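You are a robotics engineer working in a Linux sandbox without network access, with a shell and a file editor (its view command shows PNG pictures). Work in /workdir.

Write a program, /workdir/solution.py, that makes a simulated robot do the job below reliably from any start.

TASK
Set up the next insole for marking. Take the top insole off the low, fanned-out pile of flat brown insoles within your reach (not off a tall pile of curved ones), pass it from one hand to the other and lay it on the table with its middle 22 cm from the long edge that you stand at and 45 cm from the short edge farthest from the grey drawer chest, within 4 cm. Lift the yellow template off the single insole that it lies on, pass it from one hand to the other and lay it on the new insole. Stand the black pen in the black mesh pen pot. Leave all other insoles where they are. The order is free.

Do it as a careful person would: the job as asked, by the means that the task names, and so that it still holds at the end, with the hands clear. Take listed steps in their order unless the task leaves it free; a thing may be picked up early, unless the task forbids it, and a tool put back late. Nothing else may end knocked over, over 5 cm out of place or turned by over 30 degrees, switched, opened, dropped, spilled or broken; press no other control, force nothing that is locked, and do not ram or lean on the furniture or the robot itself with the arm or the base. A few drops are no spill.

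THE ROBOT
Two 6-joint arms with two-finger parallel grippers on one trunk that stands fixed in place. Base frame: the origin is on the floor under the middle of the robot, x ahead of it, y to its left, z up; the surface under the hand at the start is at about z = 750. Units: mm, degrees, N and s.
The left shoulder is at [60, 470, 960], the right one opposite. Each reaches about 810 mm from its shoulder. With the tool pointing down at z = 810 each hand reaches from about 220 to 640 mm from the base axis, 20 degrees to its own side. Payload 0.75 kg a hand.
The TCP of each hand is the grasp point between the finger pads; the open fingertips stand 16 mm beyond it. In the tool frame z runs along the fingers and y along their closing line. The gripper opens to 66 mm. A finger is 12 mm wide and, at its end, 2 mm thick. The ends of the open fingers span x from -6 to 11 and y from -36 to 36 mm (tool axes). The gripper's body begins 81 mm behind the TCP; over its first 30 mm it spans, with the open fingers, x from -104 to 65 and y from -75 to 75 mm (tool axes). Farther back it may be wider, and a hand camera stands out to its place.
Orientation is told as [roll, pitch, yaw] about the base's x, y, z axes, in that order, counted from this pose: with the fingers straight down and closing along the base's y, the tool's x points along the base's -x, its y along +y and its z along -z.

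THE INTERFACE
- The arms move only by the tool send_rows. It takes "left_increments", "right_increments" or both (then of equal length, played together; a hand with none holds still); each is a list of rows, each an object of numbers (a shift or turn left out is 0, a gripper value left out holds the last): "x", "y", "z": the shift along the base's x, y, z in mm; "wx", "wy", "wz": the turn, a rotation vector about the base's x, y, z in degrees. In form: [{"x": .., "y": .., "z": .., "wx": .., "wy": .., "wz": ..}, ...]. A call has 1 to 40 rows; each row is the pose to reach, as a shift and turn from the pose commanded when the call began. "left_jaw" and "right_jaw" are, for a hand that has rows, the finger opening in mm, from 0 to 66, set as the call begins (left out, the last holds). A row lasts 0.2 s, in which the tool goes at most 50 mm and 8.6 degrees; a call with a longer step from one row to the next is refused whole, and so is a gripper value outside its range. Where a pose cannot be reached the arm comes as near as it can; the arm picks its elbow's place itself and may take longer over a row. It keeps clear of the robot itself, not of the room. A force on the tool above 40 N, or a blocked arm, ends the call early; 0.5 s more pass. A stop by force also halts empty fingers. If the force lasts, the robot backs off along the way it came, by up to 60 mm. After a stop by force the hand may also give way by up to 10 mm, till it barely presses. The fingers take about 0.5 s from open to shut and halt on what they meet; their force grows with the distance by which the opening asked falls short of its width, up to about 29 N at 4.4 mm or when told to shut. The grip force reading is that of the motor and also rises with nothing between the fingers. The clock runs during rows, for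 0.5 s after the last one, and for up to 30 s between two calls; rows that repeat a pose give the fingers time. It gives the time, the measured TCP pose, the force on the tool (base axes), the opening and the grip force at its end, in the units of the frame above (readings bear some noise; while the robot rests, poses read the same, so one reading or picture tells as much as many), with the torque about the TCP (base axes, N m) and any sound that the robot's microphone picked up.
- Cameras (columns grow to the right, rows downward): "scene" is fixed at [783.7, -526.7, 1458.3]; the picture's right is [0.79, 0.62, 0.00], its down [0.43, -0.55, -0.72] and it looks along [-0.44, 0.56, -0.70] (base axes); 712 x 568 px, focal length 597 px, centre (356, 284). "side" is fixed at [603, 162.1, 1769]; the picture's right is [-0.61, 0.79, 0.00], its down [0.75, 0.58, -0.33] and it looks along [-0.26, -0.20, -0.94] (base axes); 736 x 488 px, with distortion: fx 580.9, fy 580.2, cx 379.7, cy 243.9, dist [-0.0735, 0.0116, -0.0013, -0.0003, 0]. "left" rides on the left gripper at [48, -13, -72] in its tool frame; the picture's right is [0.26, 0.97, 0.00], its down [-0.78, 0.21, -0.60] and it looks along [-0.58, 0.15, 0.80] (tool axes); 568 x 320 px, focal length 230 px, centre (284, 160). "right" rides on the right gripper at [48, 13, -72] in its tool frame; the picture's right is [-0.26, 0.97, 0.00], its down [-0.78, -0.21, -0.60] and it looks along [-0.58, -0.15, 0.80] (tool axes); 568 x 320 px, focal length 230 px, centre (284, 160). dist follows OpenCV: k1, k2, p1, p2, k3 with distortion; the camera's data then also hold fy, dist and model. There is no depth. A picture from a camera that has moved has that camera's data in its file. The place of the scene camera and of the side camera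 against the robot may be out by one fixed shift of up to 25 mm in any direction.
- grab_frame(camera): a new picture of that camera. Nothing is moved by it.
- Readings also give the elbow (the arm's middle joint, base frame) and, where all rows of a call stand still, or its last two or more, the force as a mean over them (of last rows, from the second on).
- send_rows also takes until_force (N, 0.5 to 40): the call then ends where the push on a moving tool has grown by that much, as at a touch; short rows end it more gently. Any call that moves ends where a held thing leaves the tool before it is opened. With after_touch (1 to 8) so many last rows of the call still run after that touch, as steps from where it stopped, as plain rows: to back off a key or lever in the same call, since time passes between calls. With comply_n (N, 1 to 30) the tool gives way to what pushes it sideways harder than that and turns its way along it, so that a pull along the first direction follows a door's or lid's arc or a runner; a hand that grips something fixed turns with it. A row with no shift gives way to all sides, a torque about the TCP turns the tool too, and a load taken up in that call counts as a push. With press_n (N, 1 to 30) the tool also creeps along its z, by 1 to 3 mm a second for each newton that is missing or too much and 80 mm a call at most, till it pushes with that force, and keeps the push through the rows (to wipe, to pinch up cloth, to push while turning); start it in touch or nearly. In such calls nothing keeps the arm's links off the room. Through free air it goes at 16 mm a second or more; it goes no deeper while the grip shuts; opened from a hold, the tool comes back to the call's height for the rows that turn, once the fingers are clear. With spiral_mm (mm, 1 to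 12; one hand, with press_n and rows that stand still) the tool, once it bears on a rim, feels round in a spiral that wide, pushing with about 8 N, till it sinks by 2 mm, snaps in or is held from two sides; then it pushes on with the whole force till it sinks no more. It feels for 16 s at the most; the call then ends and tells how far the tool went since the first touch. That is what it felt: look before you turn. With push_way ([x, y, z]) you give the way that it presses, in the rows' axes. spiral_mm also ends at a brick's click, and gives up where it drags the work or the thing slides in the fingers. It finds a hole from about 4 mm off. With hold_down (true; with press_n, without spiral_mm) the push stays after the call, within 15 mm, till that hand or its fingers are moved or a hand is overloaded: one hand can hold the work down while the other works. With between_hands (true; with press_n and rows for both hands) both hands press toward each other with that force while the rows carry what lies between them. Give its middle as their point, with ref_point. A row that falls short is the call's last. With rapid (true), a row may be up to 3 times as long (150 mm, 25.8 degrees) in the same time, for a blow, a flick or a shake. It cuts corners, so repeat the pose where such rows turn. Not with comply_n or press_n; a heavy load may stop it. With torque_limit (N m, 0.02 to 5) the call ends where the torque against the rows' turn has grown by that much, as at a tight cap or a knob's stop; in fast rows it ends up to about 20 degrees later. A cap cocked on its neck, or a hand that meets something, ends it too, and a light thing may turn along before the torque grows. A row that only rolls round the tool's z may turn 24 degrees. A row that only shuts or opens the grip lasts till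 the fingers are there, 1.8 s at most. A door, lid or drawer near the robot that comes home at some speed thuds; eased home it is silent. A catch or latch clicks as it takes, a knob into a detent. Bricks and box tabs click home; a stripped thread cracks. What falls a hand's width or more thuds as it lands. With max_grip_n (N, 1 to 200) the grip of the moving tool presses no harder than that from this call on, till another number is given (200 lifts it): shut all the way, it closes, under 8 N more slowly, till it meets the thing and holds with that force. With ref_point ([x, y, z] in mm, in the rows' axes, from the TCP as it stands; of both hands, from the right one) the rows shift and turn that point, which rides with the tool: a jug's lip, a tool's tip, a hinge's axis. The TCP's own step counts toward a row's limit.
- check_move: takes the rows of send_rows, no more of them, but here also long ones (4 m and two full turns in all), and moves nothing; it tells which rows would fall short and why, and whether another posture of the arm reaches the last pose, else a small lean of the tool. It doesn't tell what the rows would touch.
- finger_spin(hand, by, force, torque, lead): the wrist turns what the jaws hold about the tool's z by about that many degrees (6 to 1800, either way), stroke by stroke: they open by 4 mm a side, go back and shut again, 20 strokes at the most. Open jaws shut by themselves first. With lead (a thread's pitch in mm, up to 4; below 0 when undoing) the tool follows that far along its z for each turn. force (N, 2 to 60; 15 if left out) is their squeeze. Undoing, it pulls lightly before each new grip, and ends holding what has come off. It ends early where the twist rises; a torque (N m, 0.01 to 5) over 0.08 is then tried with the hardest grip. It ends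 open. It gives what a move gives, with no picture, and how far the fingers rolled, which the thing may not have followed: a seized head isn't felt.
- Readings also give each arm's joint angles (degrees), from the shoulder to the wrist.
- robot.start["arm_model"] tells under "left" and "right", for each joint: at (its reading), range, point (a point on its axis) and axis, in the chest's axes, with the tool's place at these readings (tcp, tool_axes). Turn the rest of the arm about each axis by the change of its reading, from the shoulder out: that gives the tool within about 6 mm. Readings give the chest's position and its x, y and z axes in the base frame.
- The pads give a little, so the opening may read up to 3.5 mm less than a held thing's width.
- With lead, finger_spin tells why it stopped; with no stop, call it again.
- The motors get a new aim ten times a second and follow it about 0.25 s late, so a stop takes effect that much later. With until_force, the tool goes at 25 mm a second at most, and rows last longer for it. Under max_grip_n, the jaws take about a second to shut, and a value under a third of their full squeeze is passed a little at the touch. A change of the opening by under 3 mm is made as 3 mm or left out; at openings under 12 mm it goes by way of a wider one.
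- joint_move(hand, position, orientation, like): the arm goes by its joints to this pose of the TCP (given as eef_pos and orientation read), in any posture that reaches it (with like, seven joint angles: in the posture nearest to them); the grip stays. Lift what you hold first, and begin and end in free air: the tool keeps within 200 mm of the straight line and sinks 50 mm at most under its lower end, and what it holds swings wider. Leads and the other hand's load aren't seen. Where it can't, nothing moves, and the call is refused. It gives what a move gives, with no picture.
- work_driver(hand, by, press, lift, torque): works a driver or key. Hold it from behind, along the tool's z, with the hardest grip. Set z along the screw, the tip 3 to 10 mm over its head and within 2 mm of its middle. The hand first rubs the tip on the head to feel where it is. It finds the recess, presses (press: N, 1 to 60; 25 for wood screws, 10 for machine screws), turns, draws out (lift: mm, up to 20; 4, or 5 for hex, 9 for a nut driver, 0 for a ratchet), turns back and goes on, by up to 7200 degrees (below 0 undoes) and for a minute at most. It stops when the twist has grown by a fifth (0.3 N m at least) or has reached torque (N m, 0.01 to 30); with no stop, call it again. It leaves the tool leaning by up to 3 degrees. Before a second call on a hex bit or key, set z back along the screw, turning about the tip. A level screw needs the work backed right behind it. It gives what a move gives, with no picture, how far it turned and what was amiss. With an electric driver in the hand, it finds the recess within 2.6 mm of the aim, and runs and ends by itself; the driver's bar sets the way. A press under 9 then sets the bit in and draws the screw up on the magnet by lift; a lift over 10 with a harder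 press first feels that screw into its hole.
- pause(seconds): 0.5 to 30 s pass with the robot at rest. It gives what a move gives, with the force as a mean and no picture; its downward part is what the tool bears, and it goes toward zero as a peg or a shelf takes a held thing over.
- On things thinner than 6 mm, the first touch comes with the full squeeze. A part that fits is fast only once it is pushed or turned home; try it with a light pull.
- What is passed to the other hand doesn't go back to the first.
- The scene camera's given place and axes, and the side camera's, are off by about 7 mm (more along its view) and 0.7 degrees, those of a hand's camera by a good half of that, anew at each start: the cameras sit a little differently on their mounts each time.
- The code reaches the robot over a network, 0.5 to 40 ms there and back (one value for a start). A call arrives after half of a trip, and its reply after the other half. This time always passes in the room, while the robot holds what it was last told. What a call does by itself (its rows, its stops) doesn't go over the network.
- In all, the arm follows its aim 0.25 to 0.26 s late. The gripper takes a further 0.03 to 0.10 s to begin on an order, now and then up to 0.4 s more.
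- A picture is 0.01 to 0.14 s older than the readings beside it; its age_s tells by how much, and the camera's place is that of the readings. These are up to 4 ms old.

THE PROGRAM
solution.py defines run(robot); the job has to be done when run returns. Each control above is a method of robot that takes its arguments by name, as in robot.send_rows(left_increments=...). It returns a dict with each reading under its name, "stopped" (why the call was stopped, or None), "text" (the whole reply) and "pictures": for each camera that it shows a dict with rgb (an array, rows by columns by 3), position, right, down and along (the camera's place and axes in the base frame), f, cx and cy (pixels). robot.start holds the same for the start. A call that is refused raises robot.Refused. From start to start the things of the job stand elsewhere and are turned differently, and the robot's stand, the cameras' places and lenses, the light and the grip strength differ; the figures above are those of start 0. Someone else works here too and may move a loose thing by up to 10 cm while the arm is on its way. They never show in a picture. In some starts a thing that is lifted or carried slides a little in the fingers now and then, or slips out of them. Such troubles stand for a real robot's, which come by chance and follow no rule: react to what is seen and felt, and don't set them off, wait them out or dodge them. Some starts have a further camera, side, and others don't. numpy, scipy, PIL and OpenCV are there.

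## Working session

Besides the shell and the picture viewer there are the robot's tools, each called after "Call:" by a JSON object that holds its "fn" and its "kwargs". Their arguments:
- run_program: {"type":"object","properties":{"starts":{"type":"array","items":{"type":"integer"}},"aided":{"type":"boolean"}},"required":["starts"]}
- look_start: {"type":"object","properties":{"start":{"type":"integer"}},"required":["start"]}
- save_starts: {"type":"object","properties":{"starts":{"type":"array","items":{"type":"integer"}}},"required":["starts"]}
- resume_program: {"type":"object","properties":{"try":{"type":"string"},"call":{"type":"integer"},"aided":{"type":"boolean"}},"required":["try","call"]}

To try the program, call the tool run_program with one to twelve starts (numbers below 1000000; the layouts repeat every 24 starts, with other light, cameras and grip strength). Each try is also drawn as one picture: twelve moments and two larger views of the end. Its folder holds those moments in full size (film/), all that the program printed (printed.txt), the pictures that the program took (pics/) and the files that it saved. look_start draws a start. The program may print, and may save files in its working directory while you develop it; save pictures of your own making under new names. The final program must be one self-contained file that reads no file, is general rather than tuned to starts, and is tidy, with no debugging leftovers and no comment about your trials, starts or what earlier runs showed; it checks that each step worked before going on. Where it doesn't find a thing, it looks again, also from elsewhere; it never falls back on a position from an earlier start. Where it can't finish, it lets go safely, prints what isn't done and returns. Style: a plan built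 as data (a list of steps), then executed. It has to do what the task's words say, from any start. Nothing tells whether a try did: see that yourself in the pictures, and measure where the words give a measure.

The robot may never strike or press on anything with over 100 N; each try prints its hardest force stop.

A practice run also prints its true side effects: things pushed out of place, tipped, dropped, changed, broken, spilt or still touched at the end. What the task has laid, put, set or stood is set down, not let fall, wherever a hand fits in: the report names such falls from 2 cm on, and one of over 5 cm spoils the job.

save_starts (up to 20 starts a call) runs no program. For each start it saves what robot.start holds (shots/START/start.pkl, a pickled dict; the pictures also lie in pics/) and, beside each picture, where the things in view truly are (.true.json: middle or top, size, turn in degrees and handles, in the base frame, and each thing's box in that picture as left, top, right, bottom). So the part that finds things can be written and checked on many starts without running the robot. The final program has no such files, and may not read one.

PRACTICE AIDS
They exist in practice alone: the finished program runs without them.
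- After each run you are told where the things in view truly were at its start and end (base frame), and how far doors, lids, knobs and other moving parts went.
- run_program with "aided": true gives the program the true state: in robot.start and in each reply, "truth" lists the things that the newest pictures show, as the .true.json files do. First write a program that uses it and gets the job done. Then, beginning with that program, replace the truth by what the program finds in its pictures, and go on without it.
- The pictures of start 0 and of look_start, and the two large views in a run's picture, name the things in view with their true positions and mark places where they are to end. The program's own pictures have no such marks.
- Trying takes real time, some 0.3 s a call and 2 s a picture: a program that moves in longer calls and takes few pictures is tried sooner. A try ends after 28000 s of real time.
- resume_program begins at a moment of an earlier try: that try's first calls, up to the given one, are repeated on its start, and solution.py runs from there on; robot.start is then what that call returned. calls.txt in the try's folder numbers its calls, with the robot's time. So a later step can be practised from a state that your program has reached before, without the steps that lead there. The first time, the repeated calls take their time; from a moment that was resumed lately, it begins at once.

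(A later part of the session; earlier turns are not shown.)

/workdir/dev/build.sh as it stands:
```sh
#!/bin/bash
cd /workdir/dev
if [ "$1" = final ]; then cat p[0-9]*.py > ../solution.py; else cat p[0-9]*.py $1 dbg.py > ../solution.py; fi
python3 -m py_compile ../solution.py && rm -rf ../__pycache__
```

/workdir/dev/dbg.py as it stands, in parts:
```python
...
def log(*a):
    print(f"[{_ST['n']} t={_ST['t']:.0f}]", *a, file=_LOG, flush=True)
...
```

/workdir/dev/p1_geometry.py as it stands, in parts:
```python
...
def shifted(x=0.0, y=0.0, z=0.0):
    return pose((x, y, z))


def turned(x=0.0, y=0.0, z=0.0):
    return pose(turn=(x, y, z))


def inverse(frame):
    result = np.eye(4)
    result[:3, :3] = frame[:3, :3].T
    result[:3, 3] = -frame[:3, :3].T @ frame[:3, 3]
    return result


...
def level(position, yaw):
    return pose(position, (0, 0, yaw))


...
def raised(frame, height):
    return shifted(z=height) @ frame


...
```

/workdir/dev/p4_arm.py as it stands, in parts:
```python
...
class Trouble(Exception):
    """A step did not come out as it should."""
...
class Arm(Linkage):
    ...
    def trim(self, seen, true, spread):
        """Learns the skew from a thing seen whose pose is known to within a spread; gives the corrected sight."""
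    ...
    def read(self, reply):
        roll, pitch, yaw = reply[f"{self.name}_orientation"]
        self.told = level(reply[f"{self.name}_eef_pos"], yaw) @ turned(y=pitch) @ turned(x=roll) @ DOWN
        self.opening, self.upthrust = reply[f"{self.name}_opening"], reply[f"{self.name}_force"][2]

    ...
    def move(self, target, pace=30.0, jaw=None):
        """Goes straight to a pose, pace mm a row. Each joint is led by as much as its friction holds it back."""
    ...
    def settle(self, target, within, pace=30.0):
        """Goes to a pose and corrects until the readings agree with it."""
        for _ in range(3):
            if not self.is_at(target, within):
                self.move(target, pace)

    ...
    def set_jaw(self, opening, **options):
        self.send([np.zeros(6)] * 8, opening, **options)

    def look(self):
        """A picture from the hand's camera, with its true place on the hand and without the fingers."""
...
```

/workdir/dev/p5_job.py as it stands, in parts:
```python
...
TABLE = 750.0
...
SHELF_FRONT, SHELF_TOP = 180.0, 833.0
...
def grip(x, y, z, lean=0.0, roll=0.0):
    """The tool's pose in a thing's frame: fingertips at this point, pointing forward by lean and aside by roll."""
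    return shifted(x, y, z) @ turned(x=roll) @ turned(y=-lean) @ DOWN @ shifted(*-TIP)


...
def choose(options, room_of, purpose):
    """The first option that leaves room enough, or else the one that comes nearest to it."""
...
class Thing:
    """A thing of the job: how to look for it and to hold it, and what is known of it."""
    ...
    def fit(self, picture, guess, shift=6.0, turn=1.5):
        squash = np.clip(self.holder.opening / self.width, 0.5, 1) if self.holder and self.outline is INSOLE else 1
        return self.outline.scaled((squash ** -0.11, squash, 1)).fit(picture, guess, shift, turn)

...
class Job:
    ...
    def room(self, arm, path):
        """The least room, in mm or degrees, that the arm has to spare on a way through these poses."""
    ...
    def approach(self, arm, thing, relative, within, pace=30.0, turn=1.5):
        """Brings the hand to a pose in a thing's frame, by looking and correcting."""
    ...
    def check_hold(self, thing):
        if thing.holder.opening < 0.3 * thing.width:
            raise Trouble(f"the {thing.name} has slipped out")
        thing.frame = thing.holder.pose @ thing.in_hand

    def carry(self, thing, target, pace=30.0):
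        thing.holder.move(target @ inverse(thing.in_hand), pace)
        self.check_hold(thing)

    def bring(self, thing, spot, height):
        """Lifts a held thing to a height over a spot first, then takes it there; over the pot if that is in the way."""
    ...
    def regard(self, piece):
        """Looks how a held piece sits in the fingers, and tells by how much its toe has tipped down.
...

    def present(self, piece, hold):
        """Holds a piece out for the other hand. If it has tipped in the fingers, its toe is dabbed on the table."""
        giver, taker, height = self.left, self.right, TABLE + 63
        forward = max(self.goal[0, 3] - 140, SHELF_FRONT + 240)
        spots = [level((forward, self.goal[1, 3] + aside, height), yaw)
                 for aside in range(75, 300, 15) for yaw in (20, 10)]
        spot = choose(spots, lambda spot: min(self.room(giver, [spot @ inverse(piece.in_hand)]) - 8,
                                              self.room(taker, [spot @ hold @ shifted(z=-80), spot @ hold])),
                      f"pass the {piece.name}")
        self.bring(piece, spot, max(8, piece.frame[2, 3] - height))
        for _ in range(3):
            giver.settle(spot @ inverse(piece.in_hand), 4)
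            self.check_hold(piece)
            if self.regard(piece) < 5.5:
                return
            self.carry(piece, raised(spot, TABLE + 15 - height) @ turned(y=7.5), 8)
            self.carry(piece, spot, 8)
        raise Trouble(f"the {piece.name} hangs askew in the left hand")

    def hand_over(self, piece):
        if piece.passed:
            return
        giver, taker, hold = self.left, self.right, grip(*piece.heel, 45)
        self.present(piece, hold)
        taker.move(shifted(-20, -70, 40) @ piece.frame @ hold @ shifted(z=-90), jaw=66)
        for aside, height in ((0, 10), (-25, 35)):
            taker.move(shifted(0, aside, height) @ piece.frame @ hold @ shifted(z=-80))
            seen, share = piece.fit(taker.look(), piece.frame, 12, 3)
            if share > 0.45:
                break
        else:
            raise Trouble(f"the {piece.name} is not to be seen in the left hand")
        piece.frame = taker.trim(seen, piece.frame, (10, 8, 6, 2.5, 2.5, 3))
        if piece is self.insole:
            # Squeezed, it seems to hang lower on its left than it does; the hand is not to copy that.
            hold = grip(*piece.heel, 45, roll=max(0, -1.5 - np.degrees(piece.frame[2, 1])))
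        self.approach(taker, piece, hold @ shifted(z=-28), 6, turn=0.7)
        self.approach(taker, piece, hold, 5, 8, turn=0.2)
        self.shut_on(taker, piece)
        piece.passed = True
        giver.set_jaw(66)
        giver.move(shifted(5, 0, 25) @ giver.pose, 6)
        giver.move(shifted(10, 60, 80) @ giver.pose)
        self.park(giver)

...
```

View /workdir/view/z.png

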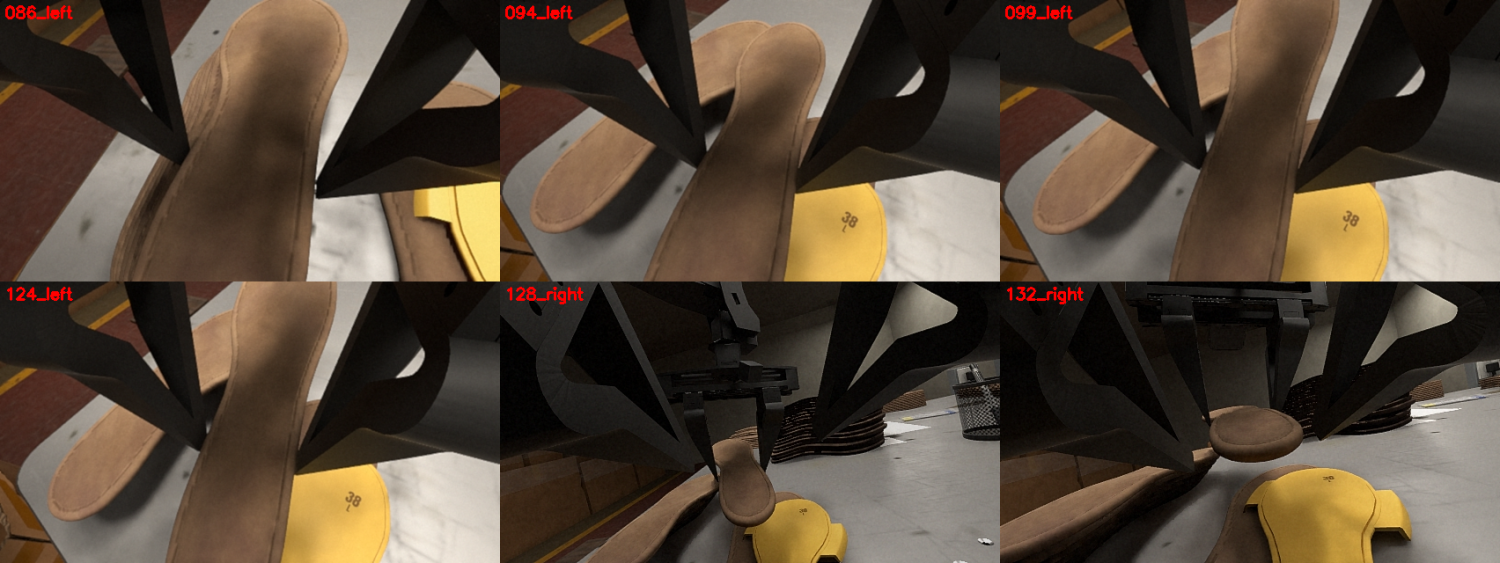

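```bash
cd /workdir/dev && python3 - <<'EOF'
s=open('p5_job.py').read()
a=s.index('    def present(self, piece, hold):'); b=s.index('        self.approach(taker, piece, hold @ shifted(z=-28)')
s=s[:a]+'''    def present(self, piece):
        """Holds a piece out for the other hand, and tells by how much its toe is tipped down.

        If that is too much, the toe is dabbed on whatever is under it, each time deeper by as much as it hangs down."""
        giver, taker, hold, height = self.left, self.right, grip(*piece.heel, 45), TABLE + 63
        forward = max(self.goal[0, 3] - 140, SHELF_FRONT + 240)
        spots = [level((forward, self.goal[1, 3] + aside, height), yaw)
                 for aside in range(75, 300, 15) for yaw in (20, 10)]
        spot = choose(spots, lambda spot: min(self.room(giver, [spot @ inverse(piece.in_hand)]) - 8,
                                              self.room(taker, [spot @ hold @ shifted(z=-80), spot @ hold])),
                      f"pass the {piece.name}")
        self.bring(piece, spot, max(8, piece.frame[2, 3] - height))
        upright, depth = piece.in_hand, -16
        for _ in range(5):
            giver.settle(spot @ inverse(upright), 4)
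            self.check_hold(piece)
            if (tip := self.regard(piece)) < 5.5:
                return tip
            piece.in_hand, depth = upright, min(depth + 3 * tip, 48)
            self.carry(piece, raised(spot, -depth) @ turned(y=7.5), 8)
            self.carry(piece, spot, 8)
        raise Trouble(f"the {piece.name} hangs askew in the left hand")

    def hand_over(self, piece):
        if piece.passed:
            return
        taker, giver, lean = self.right, self.left, 45 + min(self.present(piece), 0)
        hold = grip(*piece.heel, lean)
        taker.move(shifted(-20, -70, 40) @ piece.frame @ hold @ shifted(z=-90), jaw=66)
        for aside, height in ((0, 10), (-25, 35)):
            taker.move(shifted(0, aside, height) @ piece.frame @ hold @ shifted(z=-80))
            seen, share = piece.fit(taker.look(), piece.frame, 12, 3)
            if share > 0.45:
                break
        else:
            raise Trouble(f"the {piece.name} is not to be seen in the left hand")
        piece.frame = taker.trim(seen, piece.frame, (10, 8, 6, 2.5, 2.5, 3))
        if piece is self.insole:
            # Squeezed, it seems to hang lower on its left than it does; the hand is not to copy that.
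            hold = grip(*piece.heel, lean, roll=max(0, -1.5 - np.degrees(piece.frame[2, 1])))
'''+s[b:]
s=s.replace('''        taker, giver, lean = self.right, self.left, 45 + min(self.present(piece), 0)
''','''        giver, taker = self.left, self.right
        lean = 45 + min(self.present(piece), 0)
''')
s=s.replace('upright','gripped')
open('p5_job.py','w').write(s)
EOF
cat > inj3.py <<'EOF'

_tf = Thing.fit; _seen = set()
def _tf2(self, picture, guess, shift=6.0, turn=1.5):
    T, q = _tf(self, picture, guess, shift, turn)
    if (shift, turn) == (12, 3) and self.name not in _seen:
        _seen.add(self.name); log("INJECT miss", q); return T, 0.0
    return T, q
Thing.fit = _tf2
_pr = Job.present; _tipped = set()
def _pr2(self, piece):
    if piece.name not in _tipped:
        _tipped.add(piece.name); arm = self.left; keep = piece.in_hand
        for force in ((7, 5.5, 4.5, 3.5, 2.5) if piece is self.insole else (8, 5, 3.5, 2.5, 1.5)):
            arm.set_jaw(0, max_grip_n=force); tip = self.regard(piece); piece.in_hand = keep; log("INJECT weak", force, tip)
            if tip > 7: break
        arm.set_jaw(0, max_grip_n=piece.forces[0]); self.check_hold(piece)
    return _pr(self, piece)
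Job.present = _pr2
EOF
./build.sh inj3.py; awk 'length>120' p*_*.py
```

```text
(no output)
```

Call:
{"fn": "run_program", "kwargs": {"starts": [2409,2411,2400], "aided": true}}

```text
start 2409: the program ran to its end; ended at 292 s after 191 calls; force stops 0; side effects: none; picture: runs/045_start2409/film.png
truly, at the start (base frame, mm): right insole middle [410.0, 161.0, 796.0], turned 0.0 degrees; table marking spot top [500.0, -120.0, 750.0], turned -90.0 degrees; left marking template middle [315.0, 25.0, 759.0], turned -5.0 degrees; pen middle [324.0, -192.0, 755.0], turned -63.0 degrees; pen pot middle [574.0, -342.0, 799.0], turned -176.0 degrees; left insole middle [351.0, 47.0, 755.0], turned -3.0 degrees; left insole middle [410.0, 164.0, 790.0], turned 0.0 degrees; left insole middle [410.0, 169.0, 784.0], turned 0.0 degrees; left insole middle [410.0, 176.0, 778.0], turned 0.0 degrees; left insole middle [410.0, 183.0, 773.0], turned 0.0 degrees; left insole middle [410.0, 190.0, 767.0], turned 0.0 degrees; left insole middle [410.0, 197.0, 761.0], turned 0.0 degrees; left insole middle [410.0, 204.0, 756.0], turned 0.0 degrees
truly, at the end (base frame, mm): right insole middle [469.0, -162.0, 756.0], turned 6.0 degrees; table marking spot top [500.0, -120.0, 750.0], turned -90.0 degrees; left marking template middle [475.0, -160.0, 761.0], turned 6.0 degrees; pen middle [581.0, -345.0, 816.0], turned -21.0 degrees; pen pot middle [574.0, -342.0, 799.0], turned -176.0 degrees; left insole middle [350.0, 41.0, 755.0], turned -2.0 degrees; wedge insole middle [676.0, -82.0, 790.0], turned -100.0 degrees; wedge insole middle [687.0, -88.0, 812.0], turned -102.0 degrees; wedge insole middle [683.0, -81.0, 797.0], turned -101.0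 degrees; wedge insole middle [700.0, -91.0, 835.0], turned -103.0 degrees; wedge insole middle [694.0, -86.0, 820.0], turned -101.0 degrees; wedge insole middle [672.0, -71.0, 774.0], turned -98.0 degrees; wedge insole middle [690.0, -84.0, 805.0], turned -98.0 degrees; wedge insole middle [680.0, -79.0, 782.0], turned -96.0 degrees; wedge insole middle [702.0, -94.0, 828.0], turned -100.0 degrees; wedge insole middle [709.0, -97.0, 842.0], turned -103.0 degrees
All done.
calls 191 pics 66 t 291.1

start 2411: the program ran to its end; ended at 293 s after 197 calls; force stops 0; side effects: none; picture: runs/045_start2411/film.png
truly, at the start (base frame, mm): right insole middle [510.0, 161.0, 796.0], turned 0.0 degrees; table marking spot top [600.0, -120.0, 750.0], turned -90.0 degrees; left marking template middle [415.0, 25.0, 759.0], turned -5.0 degrees; pen middle [424.0, -192.0, 755.0], turned -63.0 degrees; pen pot middle [556.0, -324.0, 799.0], turned -87.0 degrees; left insole middle [451.0, 47.0, 755.0], turned -3.0 degrees; left insole middle [510.0, 164.0, 790.0], turned 0.0 degrees; left insole middle [510.0, 169.0, 784.0], turned 0.0 degrees; left insole middle [510.0, 176.0, 778.0], turned 0.0 degrees; left insole middle [510.0, 183.0, 773.0], turned 0.0 degrees; left insole middle [510.0, 190.0, 767.0], turned 0.0 degrees; left insole middle [510.0, 197.0, 761.0], turned 0.0 degrees; left insole middle [510.0, 204.0, 756.0], turned 0.0 degrees
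truly, at the end (base frame, mm): right insole middle [562.0, -160.0, 756.0], turned 10.0 degrees; table marking spot top [600.0, -120.0, 750.0], turned -90.0 degrees; left marking template middle [566.0, -158.0, 761.0], turned 10.0 degrees; pen middle [578.0, -334.0, 825.0], turned -41.0 degrees; pen pot middle [556.0, -324.0, 799.0], turned -87.0 degrees; left insole middle [450.0, 41.0, 755.0], turned -2.0 degrees; wedge insole middle [776.0, -82.0, 790.0], turned -100.0 degrees; wedge insole middle [787.0, -88.0, 812.0], turned -102.0 degrees; wedge insole middle [783.0, -81.0, 797.0], turned -101.0 degrees; wedge insole middle [800.0, -91.0, 835.0], turned -103.0 degrees; wedge insole middle [794.0, -86.0, 820.0], turned -101.0 degrees; wedge insole middle [772.0, -71.0, 774.0], turned -98.0 degrees; wedge insole middle [790.0, -84.0, 805.0], turned -98.0 degrees; wedge insole middle [802.0, -94.0, 828.0], turned -100.0 degrees; wedge insole middle [780.0, -79.0, 782.0], turned -96.0 degrees; wedge insole middle [809.0, -97.0, 842.0], turned -103.0 degrees
All done.
calls 197 pics 67 t 292.3

start 2400: the program ran to its end; ended at 274 s after 181 calls; force stops 0; side effects: none; picture: runs/045_start2400/film.png
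truly, at the start (base frame, mm): right insole middle [410.0, 261.0, 796.0], turned 0.0 degrees; table marking spot top [500.0, -20.0, 750.0], turned -90.0 degrees; left marking template middle [315.0, 125.0, 759.0], turned -5.0 degrees; pen middle [324.0, -92.0, 755.0], turned -63.0 degrees; pen pot middle [584.0, -209.0, 799.0], turned -66.0 degrees; left insole middle [351.0, 147.0, 755.0], turned -3.0 degrees; left insole middle [410.0, 264.0, 790.0], turned 0.0 degrees; left insole middle [410.0, 269.0, 784.0], turned 0.0 degrees; left insole middle [410.0, 276.0, 778.0], turned 0.0 degrees; left insole middle [410.0, 283.0, 773.0], turned 0.0 degrees; left insole middle [410.0, 290.0, 767.0], turned 0.0 degrees; left insole middle [410.0, 297.0, 761.0], turned 0.0 degrees; left insole middle [410.0, 304.0, 756.0], turned 0.0 degrees
truly, at the end (base frame, mm): right insole middle [466.0, -52.0, 756.0], turned 10.0 degrees; table marking spot top [500.0, -20.0, 750.0], turned -90.0 degrees; left marking template middle [470.0, -49.0, 760.0], turned 9.0 degrees; pen middle [591.0, -211.0, 815.0], turned -6.0 degrees; pen pot middle [584.0, -209.0, 799.0], turned -66.0 degrees; left insole middle [350.0, 139.0, 755.0], turned -2.0 degrees; left insole middle [410.0, 264.0, 790.0], turned 0.0 degrees; left insole middle [410.0, 269.0, 784.0], turned 0.0 degrees; left insole middle [410.0, 276.0, 779.0], turned 0.0 degrees; left insole middle [410.0, 283.0, 773.0], turned 0.0 degrees; left insole middle [410.0, 290.0, 767.0], turned 0.0 degrees; left insole middle [410.0, 297.0, 761.0], turned 0.0 degrees; left insole middle [410.0, 304.0, 756.0], turned 0.0 degrees; wedge insole middle [676.0, 18.0, 790.0], turned -100.0 degrees; wedge insole middle [687.0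, 12.0, 812.0], turned -102.0 degrees; wedge insole middle [683.0, 19.0, 797.0], turned -101.0 degrees
All done.
calls 181 pics 62 t 273.0
```

```bash
cd /workdir/dev && for s in 2409 2411 2400; do echo == $s; awk '/== hand_over/{p=1} /== lay_/{p=0} p' ../runs/045_start$s/log.txt | grep -E "hand_over|INJECT|  tip|TROUBLE|r jaw|rel |trim" | cut -c1-130; awk '/== hand_over/{p=1} /== lay_/{p=0} p' ../runs/045_start$s/log.txt | grep -A3 "INJECT miss" | grep "fit " | cut -c1-140; done
```

```text
== 2409
[72 t=112] == hand_over insole
[74 t=114]   tip 1.4
[74 t=114] INJECT weak 7 1.4003753733866426
[76 t=117]   tip 0.9
[76 t=117] INJECT weak 5.5 0.8655339837767345
[78 t=120]   tip 21.1
[78 t=120] INJECT weak 4.5 21.085239402999854
[83 t=129]   tip 7.6
[86 t=134]   tip -0.3
[89 t=140] INJECT miss 0.7839691607546968
[91 t=142]   trim [ 0.9 -7.8 -1.5 -0.  -0.2  0.5] left [ 0.  -5.3 -0.4  0.1 -0.2  0.8] skew [-0.8  1.2 -2.   2.2  3.3 -0. ]
[93 t=144]   rel [-118.5   -2.    13.1   -0.4  -44.5   -0.1]
[95 t=146]   rel [-98.8   0.1  -3.9   0.1 -44.3   0.1]
[96 t=150] r jaw 0 -> 38.8 16.1 moved [ 1.8  0.8 -0.7  0.1 -0.3  0.4]
[139 t=216] == hand_over template
[141 t=218]   tip -0.1
[141 t=218] INJECT weak 8 -0.07638130467201111
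[143 t=220]   tip -0.1
[143 t=220] INJECT weak 5 -0.13610848994041808
[145 t=223]   tip -0.1
[145 t=223] INJECT weak 3.5 -0.057566817846317904
[147 t=226]   tip -0.1
[147 t=226] INJECT weak 2.5 -0.1477152011334915
[149 t=229]   tip -0.2
[149 t=229] INJECT weak 1.5 -0.17006638620984407
[154 t=236]   tip 3.2
[157 t=242] INJECT miss 0.6735527796657947
[159 t=244]   trim [ 3.9 -6.3  0.9 -1.3  0.6  0.9] left [ 3.  -4.5  1.1 -1.   0.6  0.9] skew [-0.8  1.1 -1.8  1.7  3.4  0.1]
[161 t=246]   rel [-109.7   -5.1   17.5   -0.3  -44.8   -0.4]
[163 t=248]   rel [-108.1    0.9   20.5    0.4  -45.1   -0.1]
[165 t=250]   rel [-89.5   1.6   1.5  -0.  -45.    0.1]
[166 t=252] r jaw 0 -> 38.8 33.1 moved [ 0.7  0.1 -0.3  0.1 -0.1 -0. ]
[91 t=142]   fit ins pic 91 [421.   81.9 811.6  -0.5  -0.1  19.9] d [-0.9  7.8  1.5  0.   0.2 -0.5] q=0.82
[159 t=244]   fit tpl pic 159 [417.4  48.8 810.4  -0.    2.5  18.3] d [-3.9  6.3 -0.9  1.3 -0.6 -0.9] q=0.63
== 2411
[76 t=114] == hand_over insole
[78 t=116]   tip 2.2
[78 t=116] INJECT weak 7 2.188402863335472
[80 t=120]   tip 2.3
[80 t=120] INJECT weak 5.5 2.2813806736379707
[82 t=122]   tip 4.2
[82 t=122] INJECT weak 4.5 4.196689495179518
[84 t=126]   tip 19.1
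[84 t=126] INJECT weak 3.5 19.079711513311242
[89 t=134]   tip 6.7
[92 t=139]   tip -0.3
[95 t=145] INJECT miss 0.763457715518259
[97 t=147]   trim [ 3.3 -4.2  3.9 -1.4  0.2  0.3] left [ 1.4 -2.8  2.6 -1.2  0.4  0.5] skew [-1.1  1.  -1.7  3.   2.8 -0.7]
[99 t=149]   rel [-125.9   -3.8   11.6   -0.2  -46.8    0.2]
[101 t=151]   rel [-116.2   -0.8   15.6   -0.   -45.3    0.2]
[103 t=153]   rel [-96.5  -0.   -4.6   0.1 -44.6   0.1]
[104 t=156] r jaw 0 -> 38.9 15.8 moved [ 0.3  0.4 -0.5 -0.   0.1  0.3]
[145 t=218] == hand_over template
[147 t=220]   tip -1.1
[147 t=220] INJECT weak 8 -1.072206080805681
[149 t=223]   tip -0.6
[149 t=223] INJECT weak 5 -0.6173728115951261
[151 t=225]   tip -0.5
[151 t=225] INJECT weak 3.5 -0.5308400614655273
[153 t=228]   tip -0.2
[153 t=228] INJECT weak 2.5 -0.1916471592119522
[155 t=231]   tip -0.3
[155 t=231] INJECT weak 1.5 -0.32354585893133087
[162 t=241]   tip 0.3
[165 t=247] INJECT miss 0.6671480729971847
[167 t=249]   trim [ 1.7 -5.5  7.1 -1.5 -0.6  0.5] left [ 0.1 -4.4  5.1 -1.3 -0.3  0.6] skew [-1.   0.8 -1.6  2.2  2.8 -0.6]
[169 t=251]   rel [-106.4   -1.6   17.8   -0.8  -45.    -0.6]
[171 t=253]   rel [-89.    1.3   0.4   0.1 -45.2   0. ]
[172 t=255] r jaw 0 -> 38.9 33.4 moved [-0.2  0.5 -0.1 -0.   0.3  0. ]
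[97 t=147]   fit ins pic 97 [423.6  82.8 805.4   1.5  -0.5  19.9] d [-3.3  4.2 -3.9  1.4 -0.2 -0.3] q=0.69
[167 t=249]   fit tpl pic 167 [425.2  70.5 804.    0.7   0.4  17.3] d [-1.7  5.5 -7.1  1.5  0.6 -0.5] q=0.60
== 2400
[71 t=107] == hand_over insole
[73 t=109]   tip 0.4
[73 t=109] INJECT weak 7 0.3843374422143236
[75 t=113]   tip 0.3
[75 t=113] INJECT weak 5.5 0.28500249594553073
[77 t=116]   tip 20.5
[77 t=116] INJECT weak 4.5 20.45177236143137
[82 t=125]   tip 18.7
[85 t=130]   tip 2.0
[88 t=136] INJECT miss 0.6688022317186202
[90 t=138]   trim [ 4.7 -0.1  1.9  0.  -1.4  2. ] left [ 4.1 -0.6  0.7  0.1 -1.2  1.9] skew [-0.7  1.4 -2.4  1.8  3.8 -2.8]
[92 t=140]   rel [-118.6   -4.6   14.2    0.7  -44.8    0.1]
[94 t=142]   rel [-99.   -1.3  -4.2   0.9 -44.8  -0.4]
[95 t=145] r jaw 0 -> 39.6 14.9 moved [ 1.   1.3  0.4 -0.  -0.1  0.3]
[135 t=206] == hand_over template
[137 t=208]   tip 0.0
[137 t=208] INJECT weak 8 0.03219176517451762
[139 t=210]   tip 25.0
[139 t=210] INJECT weak 5 25.04296698627563
[143 t=217]   tip 25.1
[146 t=222]   tip 4.3
[149 t=228] INJECT miss 0.5955026889347458
[151 t=230]   trim [ 2.8 -4.4 -2.9 -0.  -0.1  2.5] left [ 3.  -3.3 -1.8  0.3 -0.1  2.3] skew [-0.6  1.2 -1.9  1.2  3.3 -2.6]
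[153 t=232]   rel [-107.1   -1.1   17.3   -0.5  -44.3   -0.7]
[155 t=234]   rel [-88.3   1.3  -0.5  -0.2 -44.9  -0.4]
[156 t=236] r jaw 0 -> 39.0 20.7 moved [ 0.5  0.9  0.4  0.1 -0.1  0.1]
[90 t=138]   fit ins pic 90 [419.9  66.5 806.5  -2.8   3.4   8.4] d [-4.7  0.1 -1.9 -0.   1.4 -2. ] q=0.79
[151 t=230]   fit tpl pic 151 [420.2  55.5 816.    1.4   4.7  15.3] d [-2.8  4.4  2.9  0.   0.1 -2.5] q=0.61
```

```bash
cd /workdir/dev && ./build.sh final && cp ../solution.py final_046.py && wc -l ../solution.py && awk 'length>120' ../solution.py | wc -l && grep -nE "open\(|pickle|truth|log\(\"|INJECT|development|start [0-9]|trial" ../solution.py; python3 -m pyflakes ../solution.py 2>&1 | head; diff final_042.py ../solution.py
```

```text
1304 ../solution.py
0
python3.13: No module named pyflakes
115c115
<     """An undistorted picture and the pose of the camera that took it."""
---
>     """A picture without distortion or colour cast, and the pose of the camera that took it."""
125c125
<         self.rgb = cv2.GaussianBlur(rgb.astype(np.float32), (0, 0), 0.6)
---
>         self.rgb = balanced(cv2.GaussianBlur(rgb.astype(np.float32), (0, 0), 0.6))
150a151,162
> def balanced(rgb):
>     """The colours, scaled so that the table, the least warm of the light things, comes out grey."""
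>     red, green = hues(rgb)
>     warmth = red + green
>     pale = (rgb[..., 2] > 70) & (rgb.max(-1) < 240) & (warmth < 0.45) & (red - green < 0.15)
>     if pale.mean() < 0.04:
>         return rgb
>     table = rgb[pale & (warmth < np.percentile(warmth[pale], 20) + 0.12)]
>     cast = np.median(table / table.mean(1, keepdims=True), axis=0)
>     return np.minimum(rgb * cast.max() / cast, 255)
> 
> 
153,154c165,166
<     plain = ramp(green, 0.42, 0.58) * ramp(red, 0.50, 0.38) * ramp(rgb[..., 0], 70, 105)
<     glaring = ramp(rgb[..., 0], 215, 240) * ramp(green - red, 0.12, 0.22) * ramp(green, 0.16, 0.26)
---
>     plain = ramp(green, 0.39, 0.55) * ramp(red, 0.47, 0.35) * ramp(rgb[..., 0], 70, 105)
>     glaring = ramp(rgb[..., 0], 215, 240) * ramp(green - red, 0.11, 0.21) * ramp(green, 0.13, 0.23)
160c172
<     return (ramp(red + green, 0.20, 0.36) * ramp(green, 0.62, 0.50) * ramp(red - green, 0.30, 0.18)
---
>     return (ramp(red + green, 0.14, 0.30) * ramp(green, 0.58, 0.46) * ramp(red - green, 0.30, 0.18)
172c184
<     return ramp(np.abs(red + green - 0.05), 0.34, 0.24)
---
>     return ramp(np.abs(red + green), 0.33, 0.23)
180,181c192,195
<     """The table and the flat things on it."""
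<     return np.maximum(ramp(rgb[..., 2], 45, 72), yellow(rgb) * ramp(rgb[..., 0], 140, 170))
---
>     """The table and the flat things on it, but not the red floor."""
>     red, green = hues(rgb)
>     light = ramp(rgb[..., 2], 45, 72) * ramp(red - green, 0.22, 0.12)
>     return np.maximum(light, yellow(rgb) * ramp(rgb[..., 0], 140, 170))
1100,1102c1114,1118
<     def present(self, piece, hold):
<         """Holds a piece out for the other hand. If it has tipped in the fingers, its toe is dabbed on the table."""
<         giver, taker, height = self.left, self.right, TABLE + 63
---
>     def present(self, piece):
>         """Holds a piece out for the other hand, and tells by how much its toe is tipped down.
> 
>         If that is too much, the toe is dabbed on whatever is under it, each time deeper by as much as it hangs down."""
>         giver, taker, hold, height = self.left, self.right, grip(*piece.heel, 45), TABLE + 63
1110,1111c1126,1128
<         for _ in range(3):
<             giver.settle(spot @ inverse(piece.in_hand), 4)
---
>         gripped, depth = piece.in_hand, -16
>         for _ in range(5):
>             giver.settle(spot @ inverse(gripped), 4)
1113,1115c1130,1133
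<             if self.regard(piece) < 5.5:
<                 return
<             self.carry(piece, raised(spot, TABLE + 15 - height) @ turned(y=7.5), 8)
---
>             if (tip := self.regard(piece)) < 5.5:
>                 return tip
>             piece.in_hand, depth = gripped, min(depth + 3 * tip, 48)
>             self.carry(piece, raised(spot, -depth) @ turned(y=7.5), 8)
1122,1123c1140,1142
<         giver, taker, hold = self.left, self.right, grip(*piece.heel, 45)
<         self.present(piece, hold)
---
>         giver, taker = self.left, self.right
>         lean = 45 + min(self.present(piece), 0)
>         hold = grip(*piece.heel, lean)
1125,1128c1144,1150
<         taker.move(raised(piece.frame @ hold @ shifted(z=-80), 10))
<         seen, share = piece.fit(taker.look(), piece.frame, 12, 3)
<         if share < 0.45:
<             raise Trouble(f"the {piece.name} is not in the left hand")
---
>         for aside, height in ((0, 10), (-25, 35)):
>             taker.move(shifted(0, aside, height) @ piece.frame @ hold @ shifted(z=-80))
>             seen, share = piece.fit(taker.look(), piece.frame, 12, 3)
>             if share > 0.45:
>                 break
>         else:
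>             raise Trouble(f"the {piece.name} is not to be seen in the left hand")
1132c1154
<             hold = grip(*piece.heel, 45, roll=max(0, -1.5 - np.degrees(piece.frame[2, 1])))
---
>             hold = grip(*piece.heel, lean, roll=max(0, -1.5 - np.degrees(piece.frame[2, 1])))
```

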